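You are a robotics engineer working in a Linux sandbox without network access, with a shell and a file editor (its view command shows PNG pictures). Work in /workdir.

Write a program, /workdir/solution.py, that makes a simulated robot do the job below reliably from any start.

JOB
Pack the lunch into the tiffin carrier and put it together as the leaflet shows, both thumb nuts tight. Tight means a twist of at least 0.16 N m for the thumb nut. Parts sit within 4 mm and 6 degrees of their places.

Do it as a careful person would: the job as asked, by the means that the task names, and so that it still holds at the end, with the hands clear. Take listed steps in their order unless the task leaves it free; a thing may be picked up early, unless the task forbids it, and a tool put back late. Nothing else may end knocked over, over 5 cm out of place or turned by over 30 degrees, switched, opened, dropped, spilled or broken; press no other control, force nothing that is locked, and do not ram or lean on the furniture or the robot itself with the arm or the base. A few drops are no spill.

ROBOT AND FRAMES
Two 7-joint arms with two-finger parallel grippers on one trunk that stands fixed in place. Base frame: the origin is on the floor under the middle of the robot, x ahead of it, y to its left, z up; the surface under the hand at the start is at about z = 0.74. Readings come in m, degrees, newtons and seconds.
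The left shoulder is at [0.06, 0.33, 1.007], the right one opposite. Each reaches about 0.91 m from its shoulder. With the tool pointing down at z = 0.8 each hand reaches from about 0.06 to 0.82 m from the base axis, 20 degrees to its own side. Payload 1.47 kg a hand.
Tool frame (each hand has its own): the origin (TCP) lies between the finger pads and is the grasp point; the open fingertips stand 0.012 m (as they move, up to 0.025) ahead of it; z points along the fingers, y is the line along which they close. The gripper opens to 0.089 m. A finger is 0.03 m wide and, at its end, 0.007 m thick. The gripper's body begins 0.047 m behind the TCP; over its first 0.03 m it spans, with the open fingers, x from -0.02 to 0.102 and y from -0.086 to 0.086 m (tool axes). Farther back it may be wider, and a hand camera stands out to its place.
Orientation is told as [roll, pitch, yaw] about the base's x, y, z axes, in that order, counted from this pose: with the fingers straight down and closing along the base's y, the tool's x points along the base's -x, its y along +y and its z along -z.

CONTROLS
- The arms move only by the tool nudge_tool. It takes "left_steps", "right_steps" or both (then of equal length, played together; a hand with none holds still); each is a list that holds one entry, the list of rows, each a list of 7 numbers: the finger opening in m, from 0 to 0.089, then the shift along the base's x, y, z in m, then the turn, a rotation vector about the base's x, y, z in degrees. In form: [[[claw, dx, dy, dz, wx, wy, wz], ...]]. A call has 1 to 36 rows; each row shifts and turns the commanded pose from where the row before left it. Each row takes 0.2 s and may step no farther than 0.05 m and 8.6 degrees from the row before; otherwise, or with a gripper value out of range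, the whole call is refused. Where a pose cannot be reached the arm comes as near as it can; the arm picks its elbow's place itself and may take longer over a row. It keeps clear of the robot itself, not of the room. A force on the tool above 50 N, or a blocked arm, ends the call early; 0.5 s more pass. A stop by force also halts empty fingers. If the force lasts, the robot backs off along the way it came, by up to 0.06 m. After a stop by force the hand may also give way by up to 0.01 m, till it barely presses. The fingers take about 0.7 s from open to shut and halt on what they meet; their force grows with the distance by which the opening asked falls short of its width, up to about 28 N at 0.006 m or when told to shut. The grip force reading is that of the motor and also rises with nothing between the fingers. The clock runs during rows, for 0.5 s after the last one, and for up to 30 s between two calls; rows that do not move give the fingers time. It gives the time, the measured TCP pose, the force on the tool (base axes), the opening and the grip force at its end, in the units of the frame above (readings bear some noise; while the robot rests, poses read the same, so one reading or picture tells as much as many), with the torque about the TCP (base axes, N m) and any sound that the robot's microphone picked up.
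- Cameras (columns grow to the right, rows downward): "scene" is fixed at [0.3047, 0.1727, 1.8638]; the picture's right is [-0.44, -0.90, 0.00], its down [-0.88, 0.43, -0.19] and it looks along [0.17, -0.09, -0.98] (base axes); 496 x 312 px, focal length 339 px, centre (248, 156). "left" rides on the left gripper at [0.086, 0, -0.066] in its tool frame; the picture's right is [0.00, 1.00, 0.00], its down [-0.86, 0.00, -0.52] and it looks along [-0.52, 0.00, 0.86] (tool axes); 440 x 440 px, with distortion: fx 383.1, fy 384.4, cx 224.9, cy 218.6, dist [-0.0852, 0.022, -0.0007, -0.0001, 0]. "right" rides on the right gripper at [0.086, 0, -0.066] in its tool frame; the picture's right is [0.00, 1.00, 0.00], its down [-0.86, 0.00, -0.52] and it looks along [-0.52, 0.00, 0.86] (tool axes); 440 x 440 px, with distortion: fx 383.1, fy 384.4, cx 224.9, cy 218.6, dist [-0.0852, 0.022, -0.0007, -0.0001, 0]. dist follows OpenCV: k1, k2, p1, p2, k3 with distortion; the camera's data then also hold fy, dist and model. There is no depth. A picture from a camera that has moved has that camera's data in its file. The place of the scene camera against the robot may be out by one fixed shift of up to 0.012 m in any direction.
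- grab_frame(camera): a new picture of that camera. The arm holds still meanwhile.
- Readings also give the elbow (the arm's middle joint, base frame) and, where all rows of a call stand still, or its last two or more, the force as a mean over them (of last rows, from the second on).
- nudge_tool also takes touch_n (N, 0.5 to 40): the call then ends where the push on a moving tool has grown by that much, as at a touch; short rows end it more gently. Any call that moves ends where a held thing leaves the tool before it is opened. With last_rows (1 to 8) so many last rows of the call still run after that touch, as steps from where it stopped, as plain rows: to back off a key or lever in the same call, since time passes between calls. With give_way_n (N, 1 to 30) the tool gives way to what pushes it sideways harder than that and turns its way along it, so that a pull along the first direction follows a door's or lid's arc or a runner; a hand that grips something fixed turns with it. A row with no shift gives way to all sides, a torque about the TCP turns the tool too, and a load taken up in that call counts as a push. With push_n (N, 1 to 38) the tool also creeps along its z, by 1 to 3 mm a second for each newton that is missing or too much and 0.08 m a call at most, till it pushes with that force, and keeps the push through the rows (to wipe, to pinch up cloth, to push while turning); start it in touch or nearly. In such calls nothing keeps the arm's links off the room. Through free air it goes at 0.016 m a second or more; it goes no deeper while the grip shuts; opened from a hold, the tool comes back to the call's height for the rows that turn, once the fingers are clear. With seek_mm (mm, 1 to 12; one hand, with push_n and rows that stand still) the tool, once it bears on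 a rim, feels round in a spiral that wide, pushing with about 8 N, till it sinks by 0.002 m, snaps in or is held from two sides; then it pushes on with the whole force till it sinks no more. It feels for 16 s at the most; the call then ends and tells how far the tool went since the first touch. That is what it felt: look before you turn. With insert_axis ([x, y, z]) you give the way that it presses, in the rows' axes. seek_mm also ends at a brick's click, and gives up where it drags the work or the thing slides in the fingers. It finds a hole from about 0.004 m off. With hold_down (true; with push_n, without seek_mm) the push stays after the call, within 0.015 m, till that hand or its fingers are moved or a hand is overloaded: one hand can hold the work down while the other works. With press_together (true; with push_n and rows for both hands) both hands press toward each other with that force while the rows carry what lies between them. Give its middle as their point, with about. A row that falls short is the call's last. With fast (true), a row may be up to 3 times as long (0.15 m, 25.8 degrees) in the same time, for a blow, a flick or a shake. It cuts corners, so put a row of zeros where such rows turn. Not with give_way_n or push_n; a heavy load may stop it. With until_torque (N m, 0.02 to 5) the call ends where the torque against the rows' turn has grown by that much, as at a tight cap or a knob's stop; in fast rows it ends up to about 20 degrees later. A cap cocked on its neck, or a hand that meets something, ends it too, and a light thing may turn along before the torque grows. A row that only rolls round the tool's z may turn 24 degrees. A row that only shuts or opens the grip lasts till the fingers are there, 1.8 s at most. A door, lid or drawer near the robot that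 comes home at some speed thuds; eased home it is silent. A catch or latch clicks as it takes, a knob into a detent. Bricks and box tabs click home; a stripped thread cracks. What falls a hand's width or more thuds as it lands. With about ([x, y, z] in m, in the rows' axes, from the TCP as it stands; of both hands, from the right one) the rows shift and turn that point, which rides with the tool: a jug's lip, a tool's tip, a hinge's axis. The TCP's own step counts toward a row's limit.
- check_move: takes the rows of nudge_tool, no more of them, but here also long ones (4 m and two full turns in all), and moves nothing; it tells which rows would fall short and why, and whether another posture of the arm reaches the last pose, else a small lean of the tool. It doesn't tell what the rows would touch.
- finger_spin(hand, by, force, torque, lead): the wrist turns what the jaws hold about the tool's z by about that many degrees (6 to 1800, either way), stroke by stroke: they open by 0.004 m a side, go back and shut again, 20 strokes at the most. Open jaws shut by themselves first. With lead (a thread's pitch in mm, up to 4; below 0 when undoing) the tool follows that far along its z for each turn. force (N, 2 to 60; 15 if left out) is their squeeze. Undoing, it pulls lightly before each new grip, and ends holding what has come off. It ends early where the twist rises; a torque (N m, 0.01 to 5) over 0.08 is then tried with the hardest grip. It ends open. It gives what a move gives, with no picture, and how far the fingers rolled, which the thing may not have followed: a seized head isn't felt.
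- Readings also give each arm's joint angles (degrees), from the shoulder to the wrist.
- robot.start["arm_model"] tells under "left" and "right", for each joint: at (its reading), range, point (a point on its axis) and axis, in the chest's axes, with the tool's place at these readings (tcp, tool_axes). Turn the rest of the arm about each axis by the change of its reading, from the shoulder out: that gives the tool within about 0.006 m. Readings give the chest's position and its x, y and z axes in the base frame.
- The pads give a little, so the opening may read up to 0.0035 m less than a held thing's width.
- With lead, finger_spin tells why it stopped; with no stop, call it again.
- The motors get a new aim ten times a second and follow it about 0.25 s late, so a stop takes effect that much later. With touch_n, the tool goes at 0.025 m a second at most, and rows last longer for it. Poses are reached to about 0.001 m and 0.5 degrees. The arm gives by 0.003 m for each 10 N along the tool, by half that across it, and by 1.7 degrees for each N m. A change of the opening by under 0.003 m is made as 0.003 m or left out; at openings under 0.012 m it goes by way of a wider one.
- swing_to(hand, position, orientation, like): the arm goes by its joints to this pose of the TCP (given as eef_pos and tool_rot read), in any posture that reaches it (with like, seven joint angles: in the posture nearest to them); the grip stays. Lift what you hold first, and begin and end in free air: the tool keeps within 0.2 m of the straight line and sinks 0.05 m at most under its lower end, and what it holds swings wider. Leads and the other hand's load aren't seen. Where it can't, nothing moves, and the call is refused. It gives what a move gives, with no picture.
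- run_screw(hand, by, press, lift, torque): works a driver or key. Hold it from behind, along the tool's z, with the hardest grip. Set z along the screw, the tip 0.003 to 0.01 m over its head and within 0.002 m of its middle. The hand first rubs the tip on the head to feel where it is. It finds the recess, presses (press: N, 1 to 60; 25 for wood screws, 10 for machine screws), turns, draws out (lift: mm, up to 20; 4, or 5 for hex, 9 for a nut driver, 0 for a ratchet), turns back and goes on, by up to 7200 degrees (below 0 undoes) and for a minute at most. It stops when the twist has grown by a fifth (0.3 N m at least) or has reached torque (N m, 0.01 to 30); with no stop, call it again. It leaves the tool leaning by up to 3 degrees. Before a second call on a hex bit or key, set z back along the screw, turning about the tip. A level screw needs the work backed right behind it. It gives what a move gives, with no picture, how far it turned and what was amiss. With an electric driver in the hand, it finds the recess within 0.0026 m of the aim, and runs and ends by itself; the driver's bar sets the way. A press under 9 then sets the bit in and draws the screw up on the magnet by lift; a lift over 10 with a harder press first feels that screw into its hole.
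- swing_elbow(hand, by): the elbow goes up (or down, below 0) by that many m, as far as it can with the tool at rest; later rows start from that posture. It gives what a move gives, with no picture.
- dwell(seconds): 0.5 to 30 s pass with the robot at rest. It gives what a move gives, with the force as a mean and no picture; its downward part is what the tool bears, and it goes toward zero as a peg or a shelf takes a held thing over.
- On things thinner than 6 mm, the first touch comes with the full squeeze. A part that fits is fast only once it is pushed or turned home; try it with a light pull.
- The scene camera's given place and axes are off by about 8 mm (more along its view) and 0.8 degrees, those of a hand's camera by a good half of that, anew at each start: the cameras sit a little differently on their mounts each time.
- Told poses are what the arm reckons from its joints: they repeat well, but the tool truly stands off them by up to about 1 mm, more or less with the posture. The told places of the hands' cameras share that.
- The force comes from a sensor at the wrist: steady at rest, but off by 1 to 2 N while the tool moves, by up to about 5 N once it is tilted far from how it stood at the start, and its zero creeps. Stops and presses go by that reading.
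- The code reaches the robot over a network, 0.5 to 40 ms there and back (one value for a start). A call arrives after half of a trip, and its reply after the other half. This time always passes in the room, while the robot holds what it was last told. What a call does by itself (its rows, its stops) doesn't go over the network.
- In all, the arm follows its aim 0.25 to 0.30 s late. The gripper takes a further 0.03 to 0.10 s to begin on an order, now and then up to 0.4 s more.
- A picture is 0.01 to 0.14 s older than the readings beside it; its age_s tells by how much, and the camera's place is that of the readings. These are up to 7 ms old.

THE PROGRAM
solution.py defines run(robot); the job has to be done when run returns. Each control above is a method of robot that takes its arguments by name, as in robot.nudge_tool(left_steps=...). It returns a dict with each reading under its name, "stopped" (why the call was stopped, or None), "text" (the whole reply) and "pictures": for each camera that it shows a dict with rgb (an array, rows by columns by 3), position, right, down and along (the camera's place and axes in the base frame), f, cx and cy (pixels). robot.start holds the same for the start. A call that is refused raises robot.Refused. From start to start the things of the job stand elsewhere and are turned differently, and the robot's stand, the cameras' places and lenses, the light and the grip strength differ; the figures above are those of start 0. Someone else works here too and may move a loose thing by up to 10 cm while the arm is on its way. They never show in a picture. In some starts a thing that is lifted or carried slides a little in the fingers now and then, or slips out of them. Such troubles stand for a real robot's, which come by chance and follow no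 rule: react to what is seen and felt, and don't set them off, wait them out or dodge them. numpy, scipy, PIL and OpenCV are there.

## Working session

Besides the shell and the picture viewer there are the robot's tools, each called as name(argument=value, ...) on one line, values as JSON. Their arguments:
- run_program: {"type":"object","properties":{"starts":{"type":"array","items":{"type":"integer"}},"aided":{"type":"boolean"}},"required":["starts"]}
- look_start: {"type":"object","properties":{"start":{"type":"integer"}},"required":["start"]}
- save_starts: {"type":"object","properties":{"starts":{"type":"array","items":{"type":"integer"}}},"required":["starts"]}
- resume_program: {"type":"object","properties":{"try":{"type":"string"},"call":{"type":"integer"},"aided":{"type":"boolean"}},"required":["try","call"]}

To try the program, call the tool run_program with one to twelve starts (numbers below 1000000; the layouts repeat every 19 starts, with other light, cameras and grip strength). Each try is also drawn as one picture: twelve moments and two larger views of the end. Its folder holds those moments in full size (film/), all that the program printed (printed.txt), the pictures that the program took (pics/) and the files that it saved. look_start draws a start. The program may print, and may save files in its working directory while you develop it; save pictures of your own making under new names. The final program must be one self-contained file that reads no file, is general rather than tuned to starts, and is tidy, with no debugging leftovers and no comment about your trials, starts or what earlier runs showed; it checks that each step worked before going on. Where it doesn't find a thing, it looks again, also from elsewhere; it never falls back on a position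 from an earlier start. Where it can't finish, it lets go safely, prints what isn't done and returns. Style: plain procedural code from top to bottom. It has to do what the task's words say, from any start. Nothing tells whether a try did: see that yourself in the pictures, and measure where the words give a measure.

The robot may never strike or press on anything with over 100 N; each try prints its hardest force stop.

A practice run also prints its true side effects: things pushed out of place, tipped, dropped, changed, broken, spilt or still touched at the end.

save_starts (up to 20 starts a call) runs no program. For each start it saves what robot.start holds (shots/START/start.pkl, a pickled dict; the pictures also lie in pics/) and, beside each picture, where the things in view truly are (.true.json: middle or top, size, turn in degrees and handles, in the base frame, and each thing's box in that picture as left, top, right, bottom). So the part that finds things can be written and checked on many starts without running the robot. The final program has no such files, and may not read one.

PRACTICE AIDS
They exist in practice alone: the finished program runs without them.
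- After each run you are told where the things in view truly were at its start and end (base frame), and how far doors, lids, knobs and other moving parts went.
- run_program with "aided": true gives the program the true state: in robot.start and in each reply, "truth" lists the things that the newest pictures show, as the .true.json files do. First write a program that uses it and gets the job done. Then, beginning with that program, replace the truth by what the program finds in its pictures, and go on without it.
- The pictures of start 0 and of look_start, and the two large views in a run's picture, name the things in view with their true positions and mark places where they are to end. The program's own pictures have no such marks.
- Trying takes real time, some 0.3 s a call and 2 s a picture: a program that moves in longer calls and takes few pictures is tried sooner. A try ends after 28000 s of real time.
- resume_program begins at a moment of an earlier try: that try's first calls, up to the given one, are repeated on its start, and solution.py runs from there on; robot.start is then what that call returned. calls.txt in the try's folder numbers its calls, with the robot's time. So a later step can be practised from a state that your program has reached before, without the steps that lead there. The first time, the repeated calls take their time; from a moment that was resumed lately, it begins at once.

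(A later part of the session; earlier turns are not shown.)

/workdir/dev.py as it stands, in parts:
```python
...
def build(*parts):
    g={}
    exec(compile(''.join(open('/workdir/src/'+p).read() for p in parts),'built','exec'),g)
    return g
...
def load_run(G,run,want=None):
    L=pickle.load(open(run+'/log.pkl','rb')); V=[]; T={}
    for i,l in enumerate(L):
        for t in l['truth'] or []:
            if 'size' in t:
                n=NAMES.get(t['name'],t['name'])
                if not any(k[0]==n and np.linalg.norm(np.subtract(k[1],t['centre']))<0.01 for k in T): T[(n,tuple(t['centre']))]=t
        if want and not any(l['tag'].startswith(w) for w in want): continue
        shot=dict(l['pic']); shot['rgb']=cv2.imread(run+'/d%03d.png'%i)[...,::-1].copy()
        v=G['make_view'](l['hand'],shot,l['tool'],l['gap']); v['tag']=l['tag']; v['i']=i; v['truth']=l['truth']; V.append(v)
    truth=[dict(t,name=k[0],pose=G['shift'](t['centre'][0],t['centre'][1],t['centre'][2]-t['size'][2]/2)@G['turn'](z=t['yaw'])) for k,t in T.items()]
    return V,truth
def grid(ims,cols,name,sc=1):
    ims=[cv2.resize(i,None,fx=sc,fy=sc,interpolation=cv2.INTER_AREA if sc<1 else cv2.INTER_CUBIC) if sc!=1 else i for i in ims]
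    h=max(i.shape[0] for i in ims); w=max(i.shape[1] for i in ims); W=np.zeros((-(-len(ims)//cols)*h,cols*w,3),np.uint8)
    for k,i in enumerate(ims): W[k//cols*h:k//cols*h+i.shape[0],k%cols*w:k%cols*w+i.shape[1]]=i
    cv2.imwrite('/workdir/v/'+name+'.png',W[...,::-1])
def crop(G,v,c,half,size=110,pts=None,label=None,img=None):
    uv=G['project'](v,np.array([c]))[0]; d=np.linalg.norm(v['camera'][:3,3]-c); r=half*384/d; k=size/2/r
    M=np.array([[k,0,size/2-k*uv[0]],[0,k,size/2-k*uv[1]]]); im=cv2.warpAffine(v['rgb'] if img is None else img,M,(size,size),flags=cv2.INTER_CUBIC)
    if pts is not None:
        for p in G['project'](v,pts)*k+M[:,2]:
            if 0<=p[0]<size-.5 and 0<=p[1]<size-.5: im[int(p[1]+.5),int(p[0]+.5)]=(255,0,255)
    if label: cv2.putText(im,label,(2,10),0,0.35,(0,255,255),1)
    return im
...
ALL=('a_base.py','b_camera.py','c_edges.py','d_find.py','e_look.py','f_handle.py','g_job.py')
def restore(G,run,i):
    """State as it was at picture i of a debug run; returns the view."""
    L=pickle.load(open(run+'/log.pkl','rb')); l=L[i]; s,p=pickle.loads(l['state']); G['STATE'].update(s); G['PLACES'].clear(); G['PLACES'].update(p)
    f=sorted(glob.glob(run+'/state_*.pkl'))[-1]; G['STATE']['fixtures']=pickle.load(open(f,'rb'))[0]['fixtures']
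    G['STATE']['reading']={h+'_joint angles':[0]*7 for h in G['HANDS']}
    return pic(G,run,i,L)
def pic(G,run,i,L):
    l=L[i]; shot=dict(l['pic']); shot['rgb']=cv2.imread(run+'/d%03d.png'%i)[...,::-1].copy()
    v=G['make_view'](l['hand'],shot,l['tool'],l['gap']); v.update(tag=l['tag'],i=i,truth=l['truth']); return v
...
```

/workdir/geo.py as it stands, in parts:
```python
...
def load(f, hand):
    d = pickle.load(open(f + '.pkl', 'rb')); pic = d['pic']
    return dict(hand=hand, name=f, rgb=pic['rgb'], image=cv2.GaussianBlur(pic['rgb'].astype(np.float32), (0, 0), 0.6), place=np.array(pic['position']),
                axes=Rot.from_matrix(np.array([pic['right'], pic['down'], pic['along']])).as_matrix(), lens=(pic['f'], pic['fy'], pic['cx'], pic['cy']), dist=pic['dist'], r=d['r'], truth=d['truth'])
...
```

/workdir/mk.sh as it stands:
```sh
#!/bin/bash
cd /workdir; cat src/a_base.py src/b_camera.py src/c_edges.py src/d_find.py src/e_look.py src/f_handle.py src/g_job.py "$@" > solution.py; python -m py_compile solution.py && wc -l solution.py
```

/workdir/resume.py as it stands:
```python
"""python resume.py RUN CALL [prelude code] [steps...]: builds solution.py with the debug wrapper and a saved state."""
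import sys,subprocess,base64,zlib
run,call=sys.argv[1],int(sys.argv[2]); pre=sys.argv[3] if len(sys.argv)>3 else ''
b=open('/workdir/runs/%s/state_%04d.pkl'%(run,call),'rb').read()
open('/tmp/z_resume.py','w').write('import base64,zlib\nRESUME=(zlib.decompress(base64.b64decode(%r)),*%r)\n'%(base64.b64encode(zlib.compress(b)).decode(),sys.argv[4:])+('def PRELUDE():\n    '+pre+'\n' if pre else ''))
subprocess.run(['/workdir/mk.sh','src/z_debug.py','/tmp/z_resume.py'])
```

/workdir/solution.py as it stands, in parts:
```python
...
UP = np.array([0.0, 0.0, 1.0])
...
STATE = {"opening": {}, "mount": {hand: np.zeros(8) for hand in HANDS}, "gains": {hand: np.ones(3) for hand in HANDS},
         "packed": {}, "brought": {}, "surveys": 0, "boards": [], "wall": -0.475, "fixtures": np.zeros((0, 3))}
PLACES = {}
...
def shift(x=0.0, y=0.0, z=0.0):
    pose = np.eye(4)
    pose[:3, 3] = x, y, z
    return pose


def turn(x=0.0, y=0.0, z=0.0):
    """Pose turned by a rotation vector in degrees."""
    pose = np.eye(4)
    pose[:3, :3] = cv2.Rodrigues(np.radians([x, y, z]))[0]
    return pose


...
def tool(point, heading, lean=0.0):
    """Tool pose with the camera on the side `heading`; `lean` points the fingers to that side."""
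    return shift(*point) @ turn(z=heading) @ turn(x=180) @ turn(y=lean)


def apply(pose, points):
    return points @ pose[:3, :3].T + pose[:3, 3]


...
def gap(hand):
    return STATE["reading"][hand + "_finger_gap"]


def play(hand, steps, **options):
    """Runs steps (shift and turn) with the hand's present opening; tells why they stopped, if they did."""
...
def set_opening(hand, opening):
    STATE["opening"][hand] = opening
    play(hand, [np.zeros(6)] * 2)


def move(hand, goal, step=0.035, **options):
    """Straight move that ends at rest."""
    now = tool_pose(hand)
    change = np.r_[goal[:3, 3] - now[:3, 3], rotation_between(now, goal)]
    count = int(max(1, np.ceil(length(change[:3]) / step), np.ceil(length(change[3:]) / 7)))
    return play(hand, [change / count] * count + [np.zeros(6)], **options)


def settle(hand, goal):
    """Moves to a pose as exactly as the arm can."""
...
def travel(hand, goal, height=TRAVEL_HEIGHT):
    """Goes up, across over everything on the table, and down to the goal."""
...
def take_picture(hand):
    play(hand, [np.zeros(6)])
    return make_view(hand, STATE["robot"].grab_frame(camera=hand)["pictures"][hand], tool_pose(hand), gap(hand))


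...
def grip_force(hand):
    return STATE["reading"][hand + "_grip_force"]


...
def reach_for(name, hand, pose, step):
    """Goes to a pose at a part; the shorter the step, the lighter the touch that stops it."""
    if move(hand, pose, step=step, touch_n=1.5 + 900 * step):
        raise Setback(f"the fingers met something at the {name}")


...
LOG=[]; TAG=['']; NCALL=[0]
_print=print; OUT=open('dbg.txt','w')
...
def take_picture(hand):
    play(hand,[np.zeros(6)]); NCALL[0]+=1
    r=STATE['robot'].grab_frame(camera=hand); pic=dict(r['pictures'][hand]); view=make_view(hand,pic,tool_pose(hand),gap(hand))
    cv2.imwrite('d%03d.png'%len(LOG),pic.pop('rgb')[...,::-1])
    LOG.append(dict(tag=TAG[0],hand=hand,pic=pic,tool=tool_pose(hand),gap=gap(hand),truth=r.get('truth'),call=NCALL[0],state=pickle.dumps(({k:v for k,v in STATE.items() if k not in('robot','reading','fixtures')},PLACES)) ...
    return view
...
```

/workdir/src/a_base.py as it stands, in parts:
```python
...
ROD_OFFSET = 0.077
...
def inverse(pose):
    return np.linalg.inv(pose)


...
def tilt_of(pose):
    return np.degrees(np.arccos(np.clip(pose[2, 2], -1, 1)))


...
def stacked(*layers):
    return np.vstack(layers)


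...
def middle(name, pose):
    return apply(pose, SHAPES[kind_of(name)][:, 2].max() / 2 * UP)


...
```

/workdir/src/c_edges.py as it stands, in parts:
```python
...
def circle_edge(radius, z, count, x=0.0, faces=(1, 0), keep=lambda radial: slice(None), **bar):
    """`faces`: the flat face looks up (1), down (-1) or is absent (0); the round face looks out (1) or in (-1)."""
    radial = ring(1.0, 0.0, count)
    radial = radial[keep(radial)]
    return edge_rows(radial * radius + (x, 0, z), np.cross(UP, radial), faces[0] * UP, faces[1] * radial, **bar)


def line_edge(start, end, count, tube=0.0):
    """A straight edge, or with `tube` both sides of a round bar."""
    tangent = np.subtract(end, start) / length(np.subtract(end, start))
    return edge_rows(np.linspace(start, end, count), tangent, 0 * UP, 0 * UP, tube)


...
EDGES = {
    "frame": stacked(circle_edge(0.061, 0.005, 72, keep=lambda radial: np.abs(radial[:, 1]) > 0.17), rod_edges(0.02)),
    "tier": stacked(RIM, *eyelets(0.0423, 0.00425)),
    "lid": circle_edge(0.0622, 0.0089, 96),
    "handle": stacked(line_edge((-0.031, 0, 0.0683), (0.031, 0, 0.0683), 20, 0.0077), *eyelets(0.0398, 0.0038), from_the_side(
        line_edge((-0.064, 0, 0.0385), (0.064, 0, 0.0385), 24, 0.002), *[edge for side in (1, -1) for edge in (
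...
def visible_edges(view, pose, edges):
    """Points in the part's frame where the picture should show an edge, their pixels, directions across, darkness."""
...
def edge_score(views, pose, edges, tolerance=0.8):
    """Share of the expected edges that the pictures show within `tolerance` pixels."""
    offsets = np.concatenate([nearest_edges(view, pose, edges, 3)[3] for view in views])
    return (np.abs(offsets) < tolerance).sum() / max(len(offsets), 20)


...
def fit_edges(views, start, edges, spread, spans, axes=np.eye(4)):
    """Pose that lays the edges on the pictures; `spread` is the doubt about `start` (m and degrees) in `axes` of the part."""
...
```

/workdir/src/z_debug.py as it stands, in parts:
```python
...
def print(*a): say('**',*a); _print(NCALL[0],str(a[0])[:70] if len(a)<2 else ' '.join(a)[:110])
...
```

View /workdir/v/a.png

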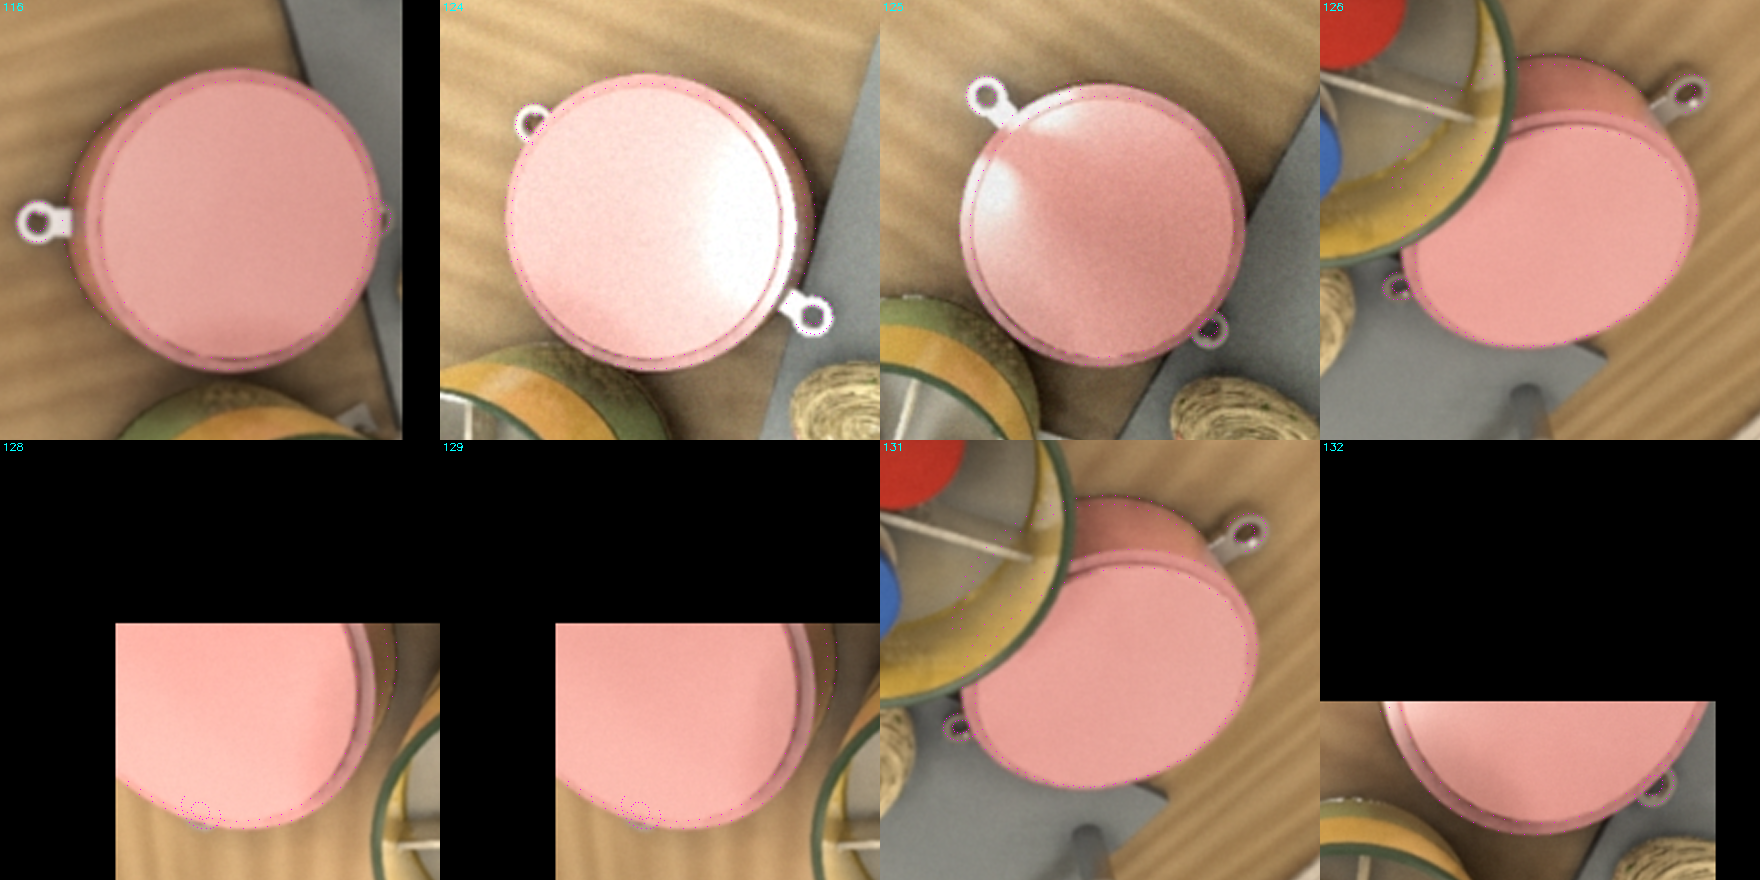

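```bash
cd /workdir && ls runs/032_start44/state_* runs/032_start52/state_* | tr '\n' ' '; cat > /tmp/pre.py <<'E'
def PRELUDE():
    h='left'; P=shift(0.6809,0.0047,0.792)@turn(z=72.68)@turn(x=180); PLACES['pink tier']=P
    ear=apply(P,np.array([0.077,0,0.039])); u=P[:3,0]
    g=tool(ear+0.008*u+0.018*UP,72.68)
    def rd(l):
        play(h,[np.zeros(6)]*3); r=STATE['reading']; _print(l,r[h+'_eef_pos'],r[h+'_ft_force'],r[h+'_moment'],gap(h),grip_force(h))
    def pc(l): take_picture(h); rd(l)
    set_opening(h,0.089); travel(h,shift(z=.07)@g); set_opening(h,0.032); pc('hover')
    reach_for('x',h,g,0.003); settle(h,g); pc('at'); set_opening(h,0.021); set_opening(h,0); rd('shut')
    for z in (.01,.02,.04,.08,.12,.16,.2):
        move(h,shift(z=z)@g,step=.01); (pc if z in (.04,.12,.2) else rd)(z)
    pickle.dump(LOG,open('log.pkl','wb'))
def _run(robot): pass
E
python resume.py 032_start44 591 && cat /tmp/pre.py >> solution.py
```

```text
runs/032_start44/state_0002.pkl runs/032_start44/state_0123.pkl runs/032_start44/state_0276.pkl runs/032_start44/state_0338.pkl runs/032_start44/state_0396.pkl runs/032_start44/state_0460.pkl runs/032_start44/state_0527.pkl runs/032_start44/state_0591.pkl runs/032_start44/state_1324.pkl runs/032_start52/state_0002.pkl runs/032_start52/state_0116.pkl runs/032_start52/state_0190.pkl runs/032_start52/state_0258.pkl runs/032_start52/state_0325.pkl runs/032_start52/state_0388.pkl runs/032_start52/state_0509.pkl runs/032_start52/state_0569.pkl runs/032_start52/state_0632.pkl runs/032_start52/state_0692.pkl runs/032_start52/state_0784.pkl runs/032_start52/state_1388.pkl 1867 solution.py
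```

resume_program(try="032_start44", call=630, aided=true)

```text
start 44: the program ran to its end; ended at 835 s after 36 calls; force stops 0; side effects: tier pink is still touched; picture: runs/033_start44/film.png
truly, at the start (base frame, m): tiffin frame middle [0.673, 0.101, 0.838], turned -78.0 degrees; green tier middle [0.558, 0.462, 0.776], turned 179.0 degrees; yellow tier middle [0.554, 0.308, 0.776], turned 179.0 degrees; pink tier middle [0.761, 0.47, 0.776], turned 154.0 degrees; sticky rice parcel middle [0.543, -0.412, 0.754], turned -5.0 degrees; dressing pot middle [0.694, -0.131, 0.765], turned 109.0 degrees; sticky rice parcel middle [0.466, 0.094, 0.754], turned 152.0 degrees; peanut pot middle [0.63, -0.385, 0.755], turned -99.0 degrees; noodle salad helping middle [0.62, -0.115, 0.765], turned 90.0 degrees; tiffin lid middle [0.66, -0.28, 0.764], turned 90.0 degrees; carrying handle middle [0.765, -0.18, 0.788], turned 90.0 degrees; thumb nut middle [0.458, -0.148, 0.747], turned -156.0 degrees; thumb nut middle [0.477, -0.349, 0.752], turned 88.0 degrees; lunch board middle [0.64, -0.21, 0.745], turned -90.0 degrees
truly, at the end (base frame, m): tiffin frame middle [0.545, 0.034, 0.838], turned -78.0 degrees; green tier middle [0.545, 0.034, 0.771], turned 102.0 degrees; yellow tier middle [0.546, 0.034, 0.819], turned 102.0 degrees; pink tier middle [0.677, 0.085, 0.878], turned 137.0 degrees; dressing pot middle [0.54, 0.061, 0.815], turned -163.0 degrees; peanut pot middle [0.551, 0.006, 0.815], turned 138.0 degrees; noodle salad helping middle [0.62, -0.115, 0.765], turned 90.0 degrees; tiffin lid middle [0.66, -0.28, 0.764], turned 90.0 degrees; carrying handle middle [0.765, -0.18, 0.788], turned 90.0 degrees; thumb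 nut middle [0.458, -0.148, 0.747], turned -156.0 degrees; tiffin leaflet middle [0.996, 0.023, 0.873], turned -83.0 degrees; lunch board middle [0.64, -0.21, 0.745], turned -90.0 degrees; tier board middle [0.636, 0.383, 0.745], turned -91.0 degrees
hover [0.7061, 0.0864, 0.8407] [0.1, 0.3, -0.3] [-0.05, 0.0, 0.03] 0.0319 0.0
at [0.7061, 0.0862, 0.771] [0.0, 0.8, -0.5] [-0.11, -0.02, 0.03] 0.0319 0.1
shut [0.706, 0.0862, 0.771] [0.0, 0.8, -0.5] [-0.05, 0.04, 0.05] 0.0181 28.0
0.01 [0.7066, 0.0857, 0.7808] [0.0, 0.5, -1.0] [-0.11, -0.03, 0.06] 0.0181 27.6
0.02 [0.7064, 0.0859, 0.7912] [-0.7, 0.6, -1.4] [-0.08, -0.07, -0.02] 0.0181 27.6
0.04 [0.7061, 0.0858, 0.8112] [0.1, 1.1, -0.6] [-0.14, -0.01, 0.02] 0.0181 28.2
0.08 [0.7057, 0.0863, 0.8506] [0.3, 1.0, -0.9] [-0.07, -0.01, 0.04] 0.0181 27.6
0.12 [0.7062, 0.0857, 0.8916] [0.5, 1.2, 1.1] [-0.1, -0.11, 0.06] 0.0181 28.0
0.16 [0.7064, 0.0851, 0.9305] [0.6, 0.4, -2.1] [-0.03, 0.02, 0.02] 0.0168 27.7
0.2 [0.7056, 0.086, 0.9703] [-0.2, 0.3, -1.9] [-0.02, -0.09, 0.03] 0.0168 28.1
```

```bash
cd /workdir; python - <<'E'
from dev import *
run='/workdir/runs/033_start44'
print(os.listdir(run+'/film'))
fs=sorted(glob.glob(run+'/film/*'))[-2:]
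grid([cv2.imread(run+'/d%03d.png'%i)[...,::-1] for i in range(1,5)]+[cv2.resize(cv2.imread(f)[...,::-1],(440,330)) for f in fs],6,'a',0.75)
E
```

```text
['03_100s.png', '09_664s.png', '07_343s.png', '05_197s.png', '00_0s.png', '04_157s.png', '10_738s.png', '06_277s.png', '11_835s.png', '08_482s.png', '02_62s.png', '01_33s.png']
```

View /workdir/v/a.png

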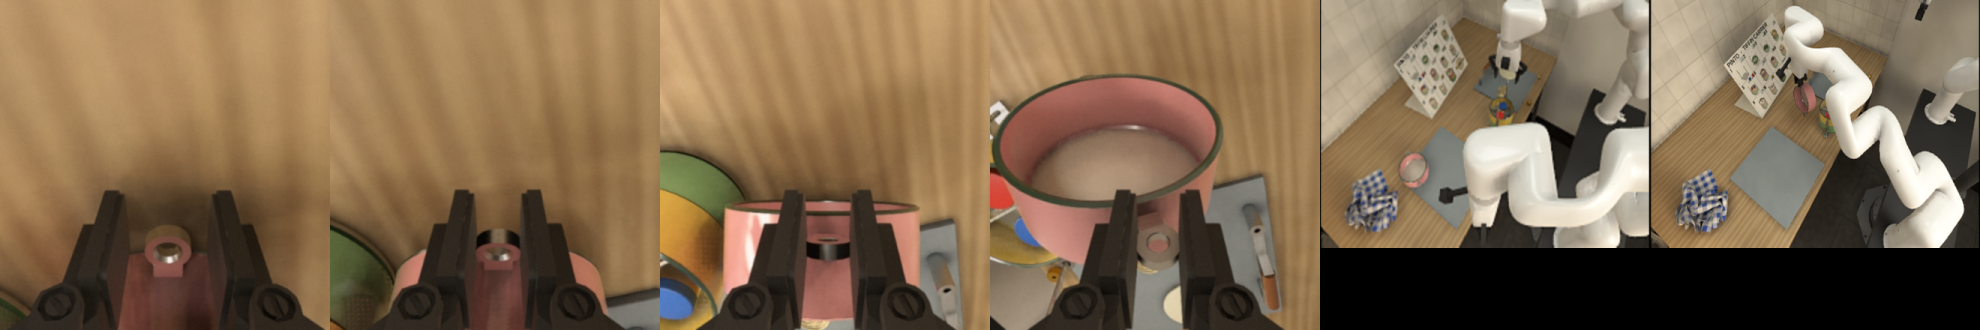

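```bash
cd /workdir
cp -r src src_032
cat > t35.py <<'E'
from dev import *
G=build(*ALL); globals().update({k:v for k,v in G.items() if k not in('grid',)}); run='/workdir/runs/032_start52'
L=pickle.load(open(run+'/log.pkl','rb')); restore(G,run,171)
V=[pic(G,run,i,L) for i in (146,147,158,159,170,171,188,189)]
P=PLACES['handle']; print(middle('handle',P),tilt_of(P))
parts={'bar':lambda z,r:line_edge((-0.031, 0, z), (0.031, 0, z), 20, r),'cross':lambda z,r:line_edge((-0.064, 0, z), (0.064, 0, z), 24, r)}
def box(x0,x1,z0,z1,y=0.006): pass
E=stacked(parts['bar'](.0683,.0077),*[line_edge((s*ROD_OFFSET,0,.003),(s*ROD_OFFSET,0,.034),10,.009) for s in(1,-1)])
P=fit_edges(V,P,E,np.array([.005,.005,.005,8,8,8]),(12,8,6,4,3,2.5),inverse(P)@shift(*middle('handle',P))); print(middle('handle',P),tilt_of(P),edge_score(V,P,E,1.),P[2,1])
pickle.dump(P,open('/tmp/PH.pkl','wb'))
sy=np.sign(P[2,1])
def best(nm,f,*rs):
    print(nm,sorted([(round(float(edge_score(V,P,f(*a),.6)),2),*np.round(a,4).tolist()) for a in itertools.product(*rs)])[-4:])
best('cross',lambda y,z:line_edge((-.064,sy*y,z),(.064,sy*y,z),24),np.arange(-.007,.008,.001),np.arange(.034,.043,.0005))
best('crosstop',lambda y,z:line_edge((-.064,sy*y,z),(.064,sy*y,z),24),[.006],np.arange(.034,.043,.0005))
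best('post',lambda y,x:stacked(*[line_edge((s*x,sy*y,.043),(s*x,sy*y,.072),10) for s in(1,-1)]),[.005,.006],np.arange(.031,.039,.0005))
grid([crop(G,v,middle('handle',P),0.1,600,pts=apply(P,visible_edges(v,P,EDGES['handle'])[0]),label=str(v['i'])) for v in V[:2]+V[4:5]],3,'a')
E
python t35.py; grep -l "DROP handle" runs/*/dbg.txt
```

```text
[ 0.69449748 -0.23742832  0.74967959] 92.92082018966528
[ 0.69702351 -0.23673549  0.7480276 ] 100.48563829703753 0.56875 0.980867987617764
cross [(0.4, -0.002, 0.034), (0.42, -0.005, 0.034), (0.42, -0.003, 0.034), (0.44, -0.004, 0.034)]
crosstop [(0.31, 0.006, 0.0375), (0.32, 0.006, 0.035), (0.32, 0.006, 0.037), (0.33, 0.006, 0.0355)]
post [(0.42, 0.005, 0.0355), (0.42, 0.006, 0.0375), (0.42, 0.006, 0.038), (0.43, 0.006, 0.035)]
```

View /workdir/v/a.png

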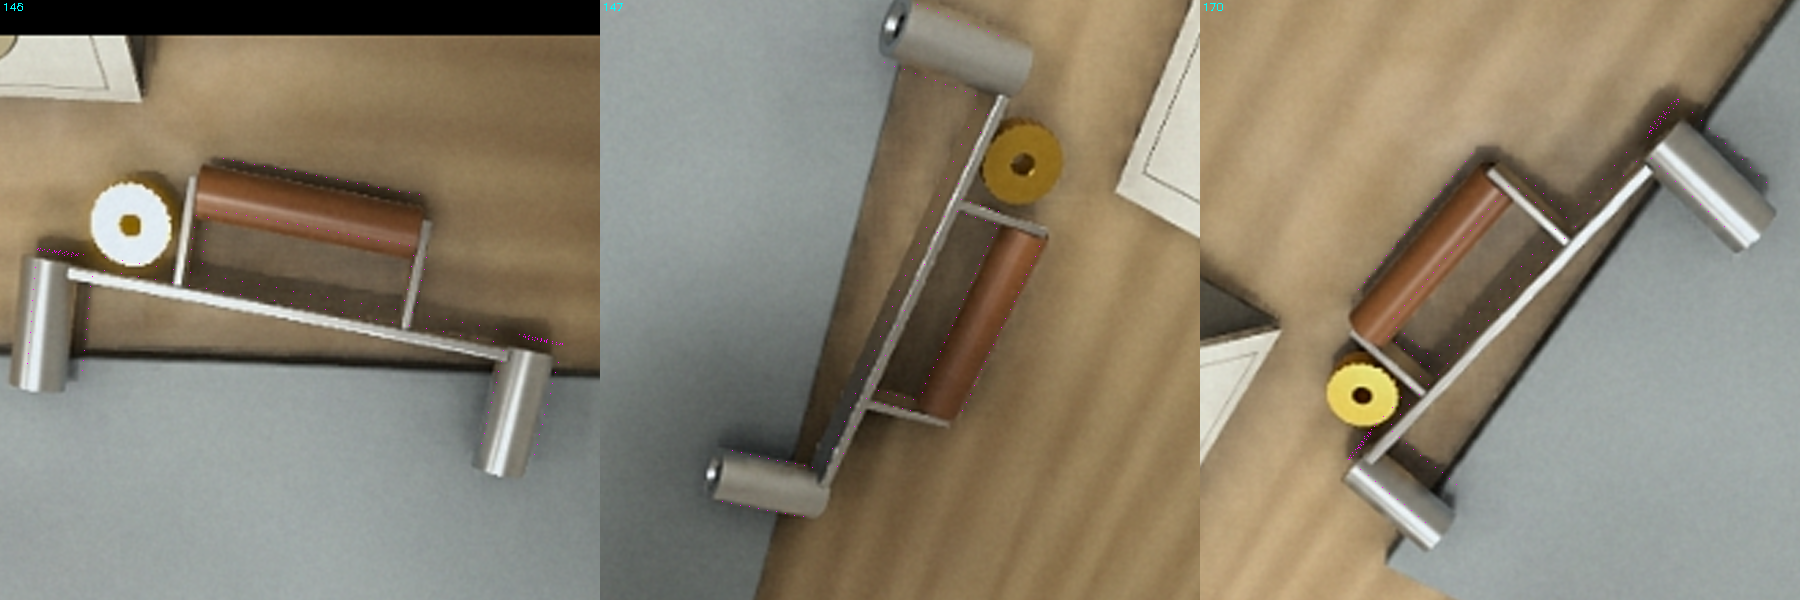

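```bash
cd /workdir && cat > t35.py <<'E'
from dev import *
G=build(*ALL); globals().update({k:v for k,v in G.items() if k not in('grid',)}); run='/workdir/runs/032_start52'
L=pickle.load(open(run+'/log.pkl','rb')); restore(G,run,171)
I=[i for i,l in enumerate(L) if i>145 and l['tag'] in('look handle','hover handle')]; print([(i,L[i]['tag'][0]) for i in I])
V=[pic(G,run,i,L) for i in I[:14]]
P=shift(.696,-.234,.755)@turn(z=79)@turn(x=102)@shift(z=-.038)
def model(c0=.0365,c1=.04,p0=.033,p1=.0365,yc=.006,yp=.005,bz=.0683,br=.0077,s0=0.,s1=.04):
    return stacked(line_edge((-0.031, 0, bz), (0.031, 0, bz), 20, br),*[line_edge((-.066,yc,z),(.066,yc,z),28) for z in(c0,c1)],
       *[e for s in(1,-1) for e in (line_edge((s*ROD_OFFSET,0,.003),(s*ROD_OFFSET,0,.034),8,.009),*[line_edge((s*x,yp,.043),(s*x,yp,.07),8) for x in(p0,p1)],
       *[circle_edge(.009,z,16,s*ROD_OFFSET,(f,1)) for z,f in((s0,-1),(s1,1))])])
A=dict(c0=.0365,c1=.04,p0=.033,p1=.0365,yc=.006,yp=.005,br=.0077,s0=0.,s1=.04)
for it in range(2):
    P=fit_edges(V,P,model(**A),np.array([.002,.002,.001,2,2,2]),(4,3,2.5),inverse(P)@shift(*middle('handle',P))); print(middle('handle',P),tilt_of(P),edge_score(V,P,model(**A),1.),P[2,1])
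    for k in A:
        A[k]=round(max(A[k]+np.arange(-.0012,.0013,.0003),key=lambda x:edge_score(V,P,model(**{**A,k:x}),.6)),4)
    print(A)
print([round(edge_score([v],P,model(**A),1.),2) for v in V])
pickle.dump(P,open('/tmp/PH.pkl','wb'))
E
python t35.py | sed 's/np.float64//g'
```

```text
[(146, 'l'), (147, 'l'), (170, 'l'), (171, 'l'), (188, 'l'), (189, 'l'), (212, 'l'), (213, 'l'), (214, 'h'), (218, 'l'), (219, 'l'), (220, 'h'), (221, 'h'), (244, 'l'), (245, 'l'), (246, 'h'), (250, 'l'), (251, 'l'), (252, 'h'), (256, 'l'), (257, 'l'), (274, 'l'), (275, 'l'), (294, 'l'), (295, 'l'), (318, 'l'), (319, 'l')]
[ 0.69527779 -0.23338082  0.75562964] 101.33588472339977 0.7013939838591343 0.980094768018672
{'c0': (0.0362), 'c1': (0.04), 'p0': (0.0342), 'p1': (0.0374), 'yc': (0.006), 'yp': (0.0053), 'br': (0.0077), 's0': (0.0006), 's1': (0.0409)}
[ 0.69521176 -0.23359348  0.75552834] 101.4407992909474 0.8354105571847508 0.9797042276855613
{'c0': (0.0362), 'c1': (0.04), 'p0': (0.0345), 'p1': (0.0374), 'yc': (0.006), 'yp': (0.0053), 'br': (0.0077), 's0': (0.0009), 's1': (0.0409)}
[(0.84), (0.81), (0.84), (0.85), (0.9), (0.86), (0.91), (0.86), (0.79), (0.88), (0.91), (0.79), (0.59), (0.92)]
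```

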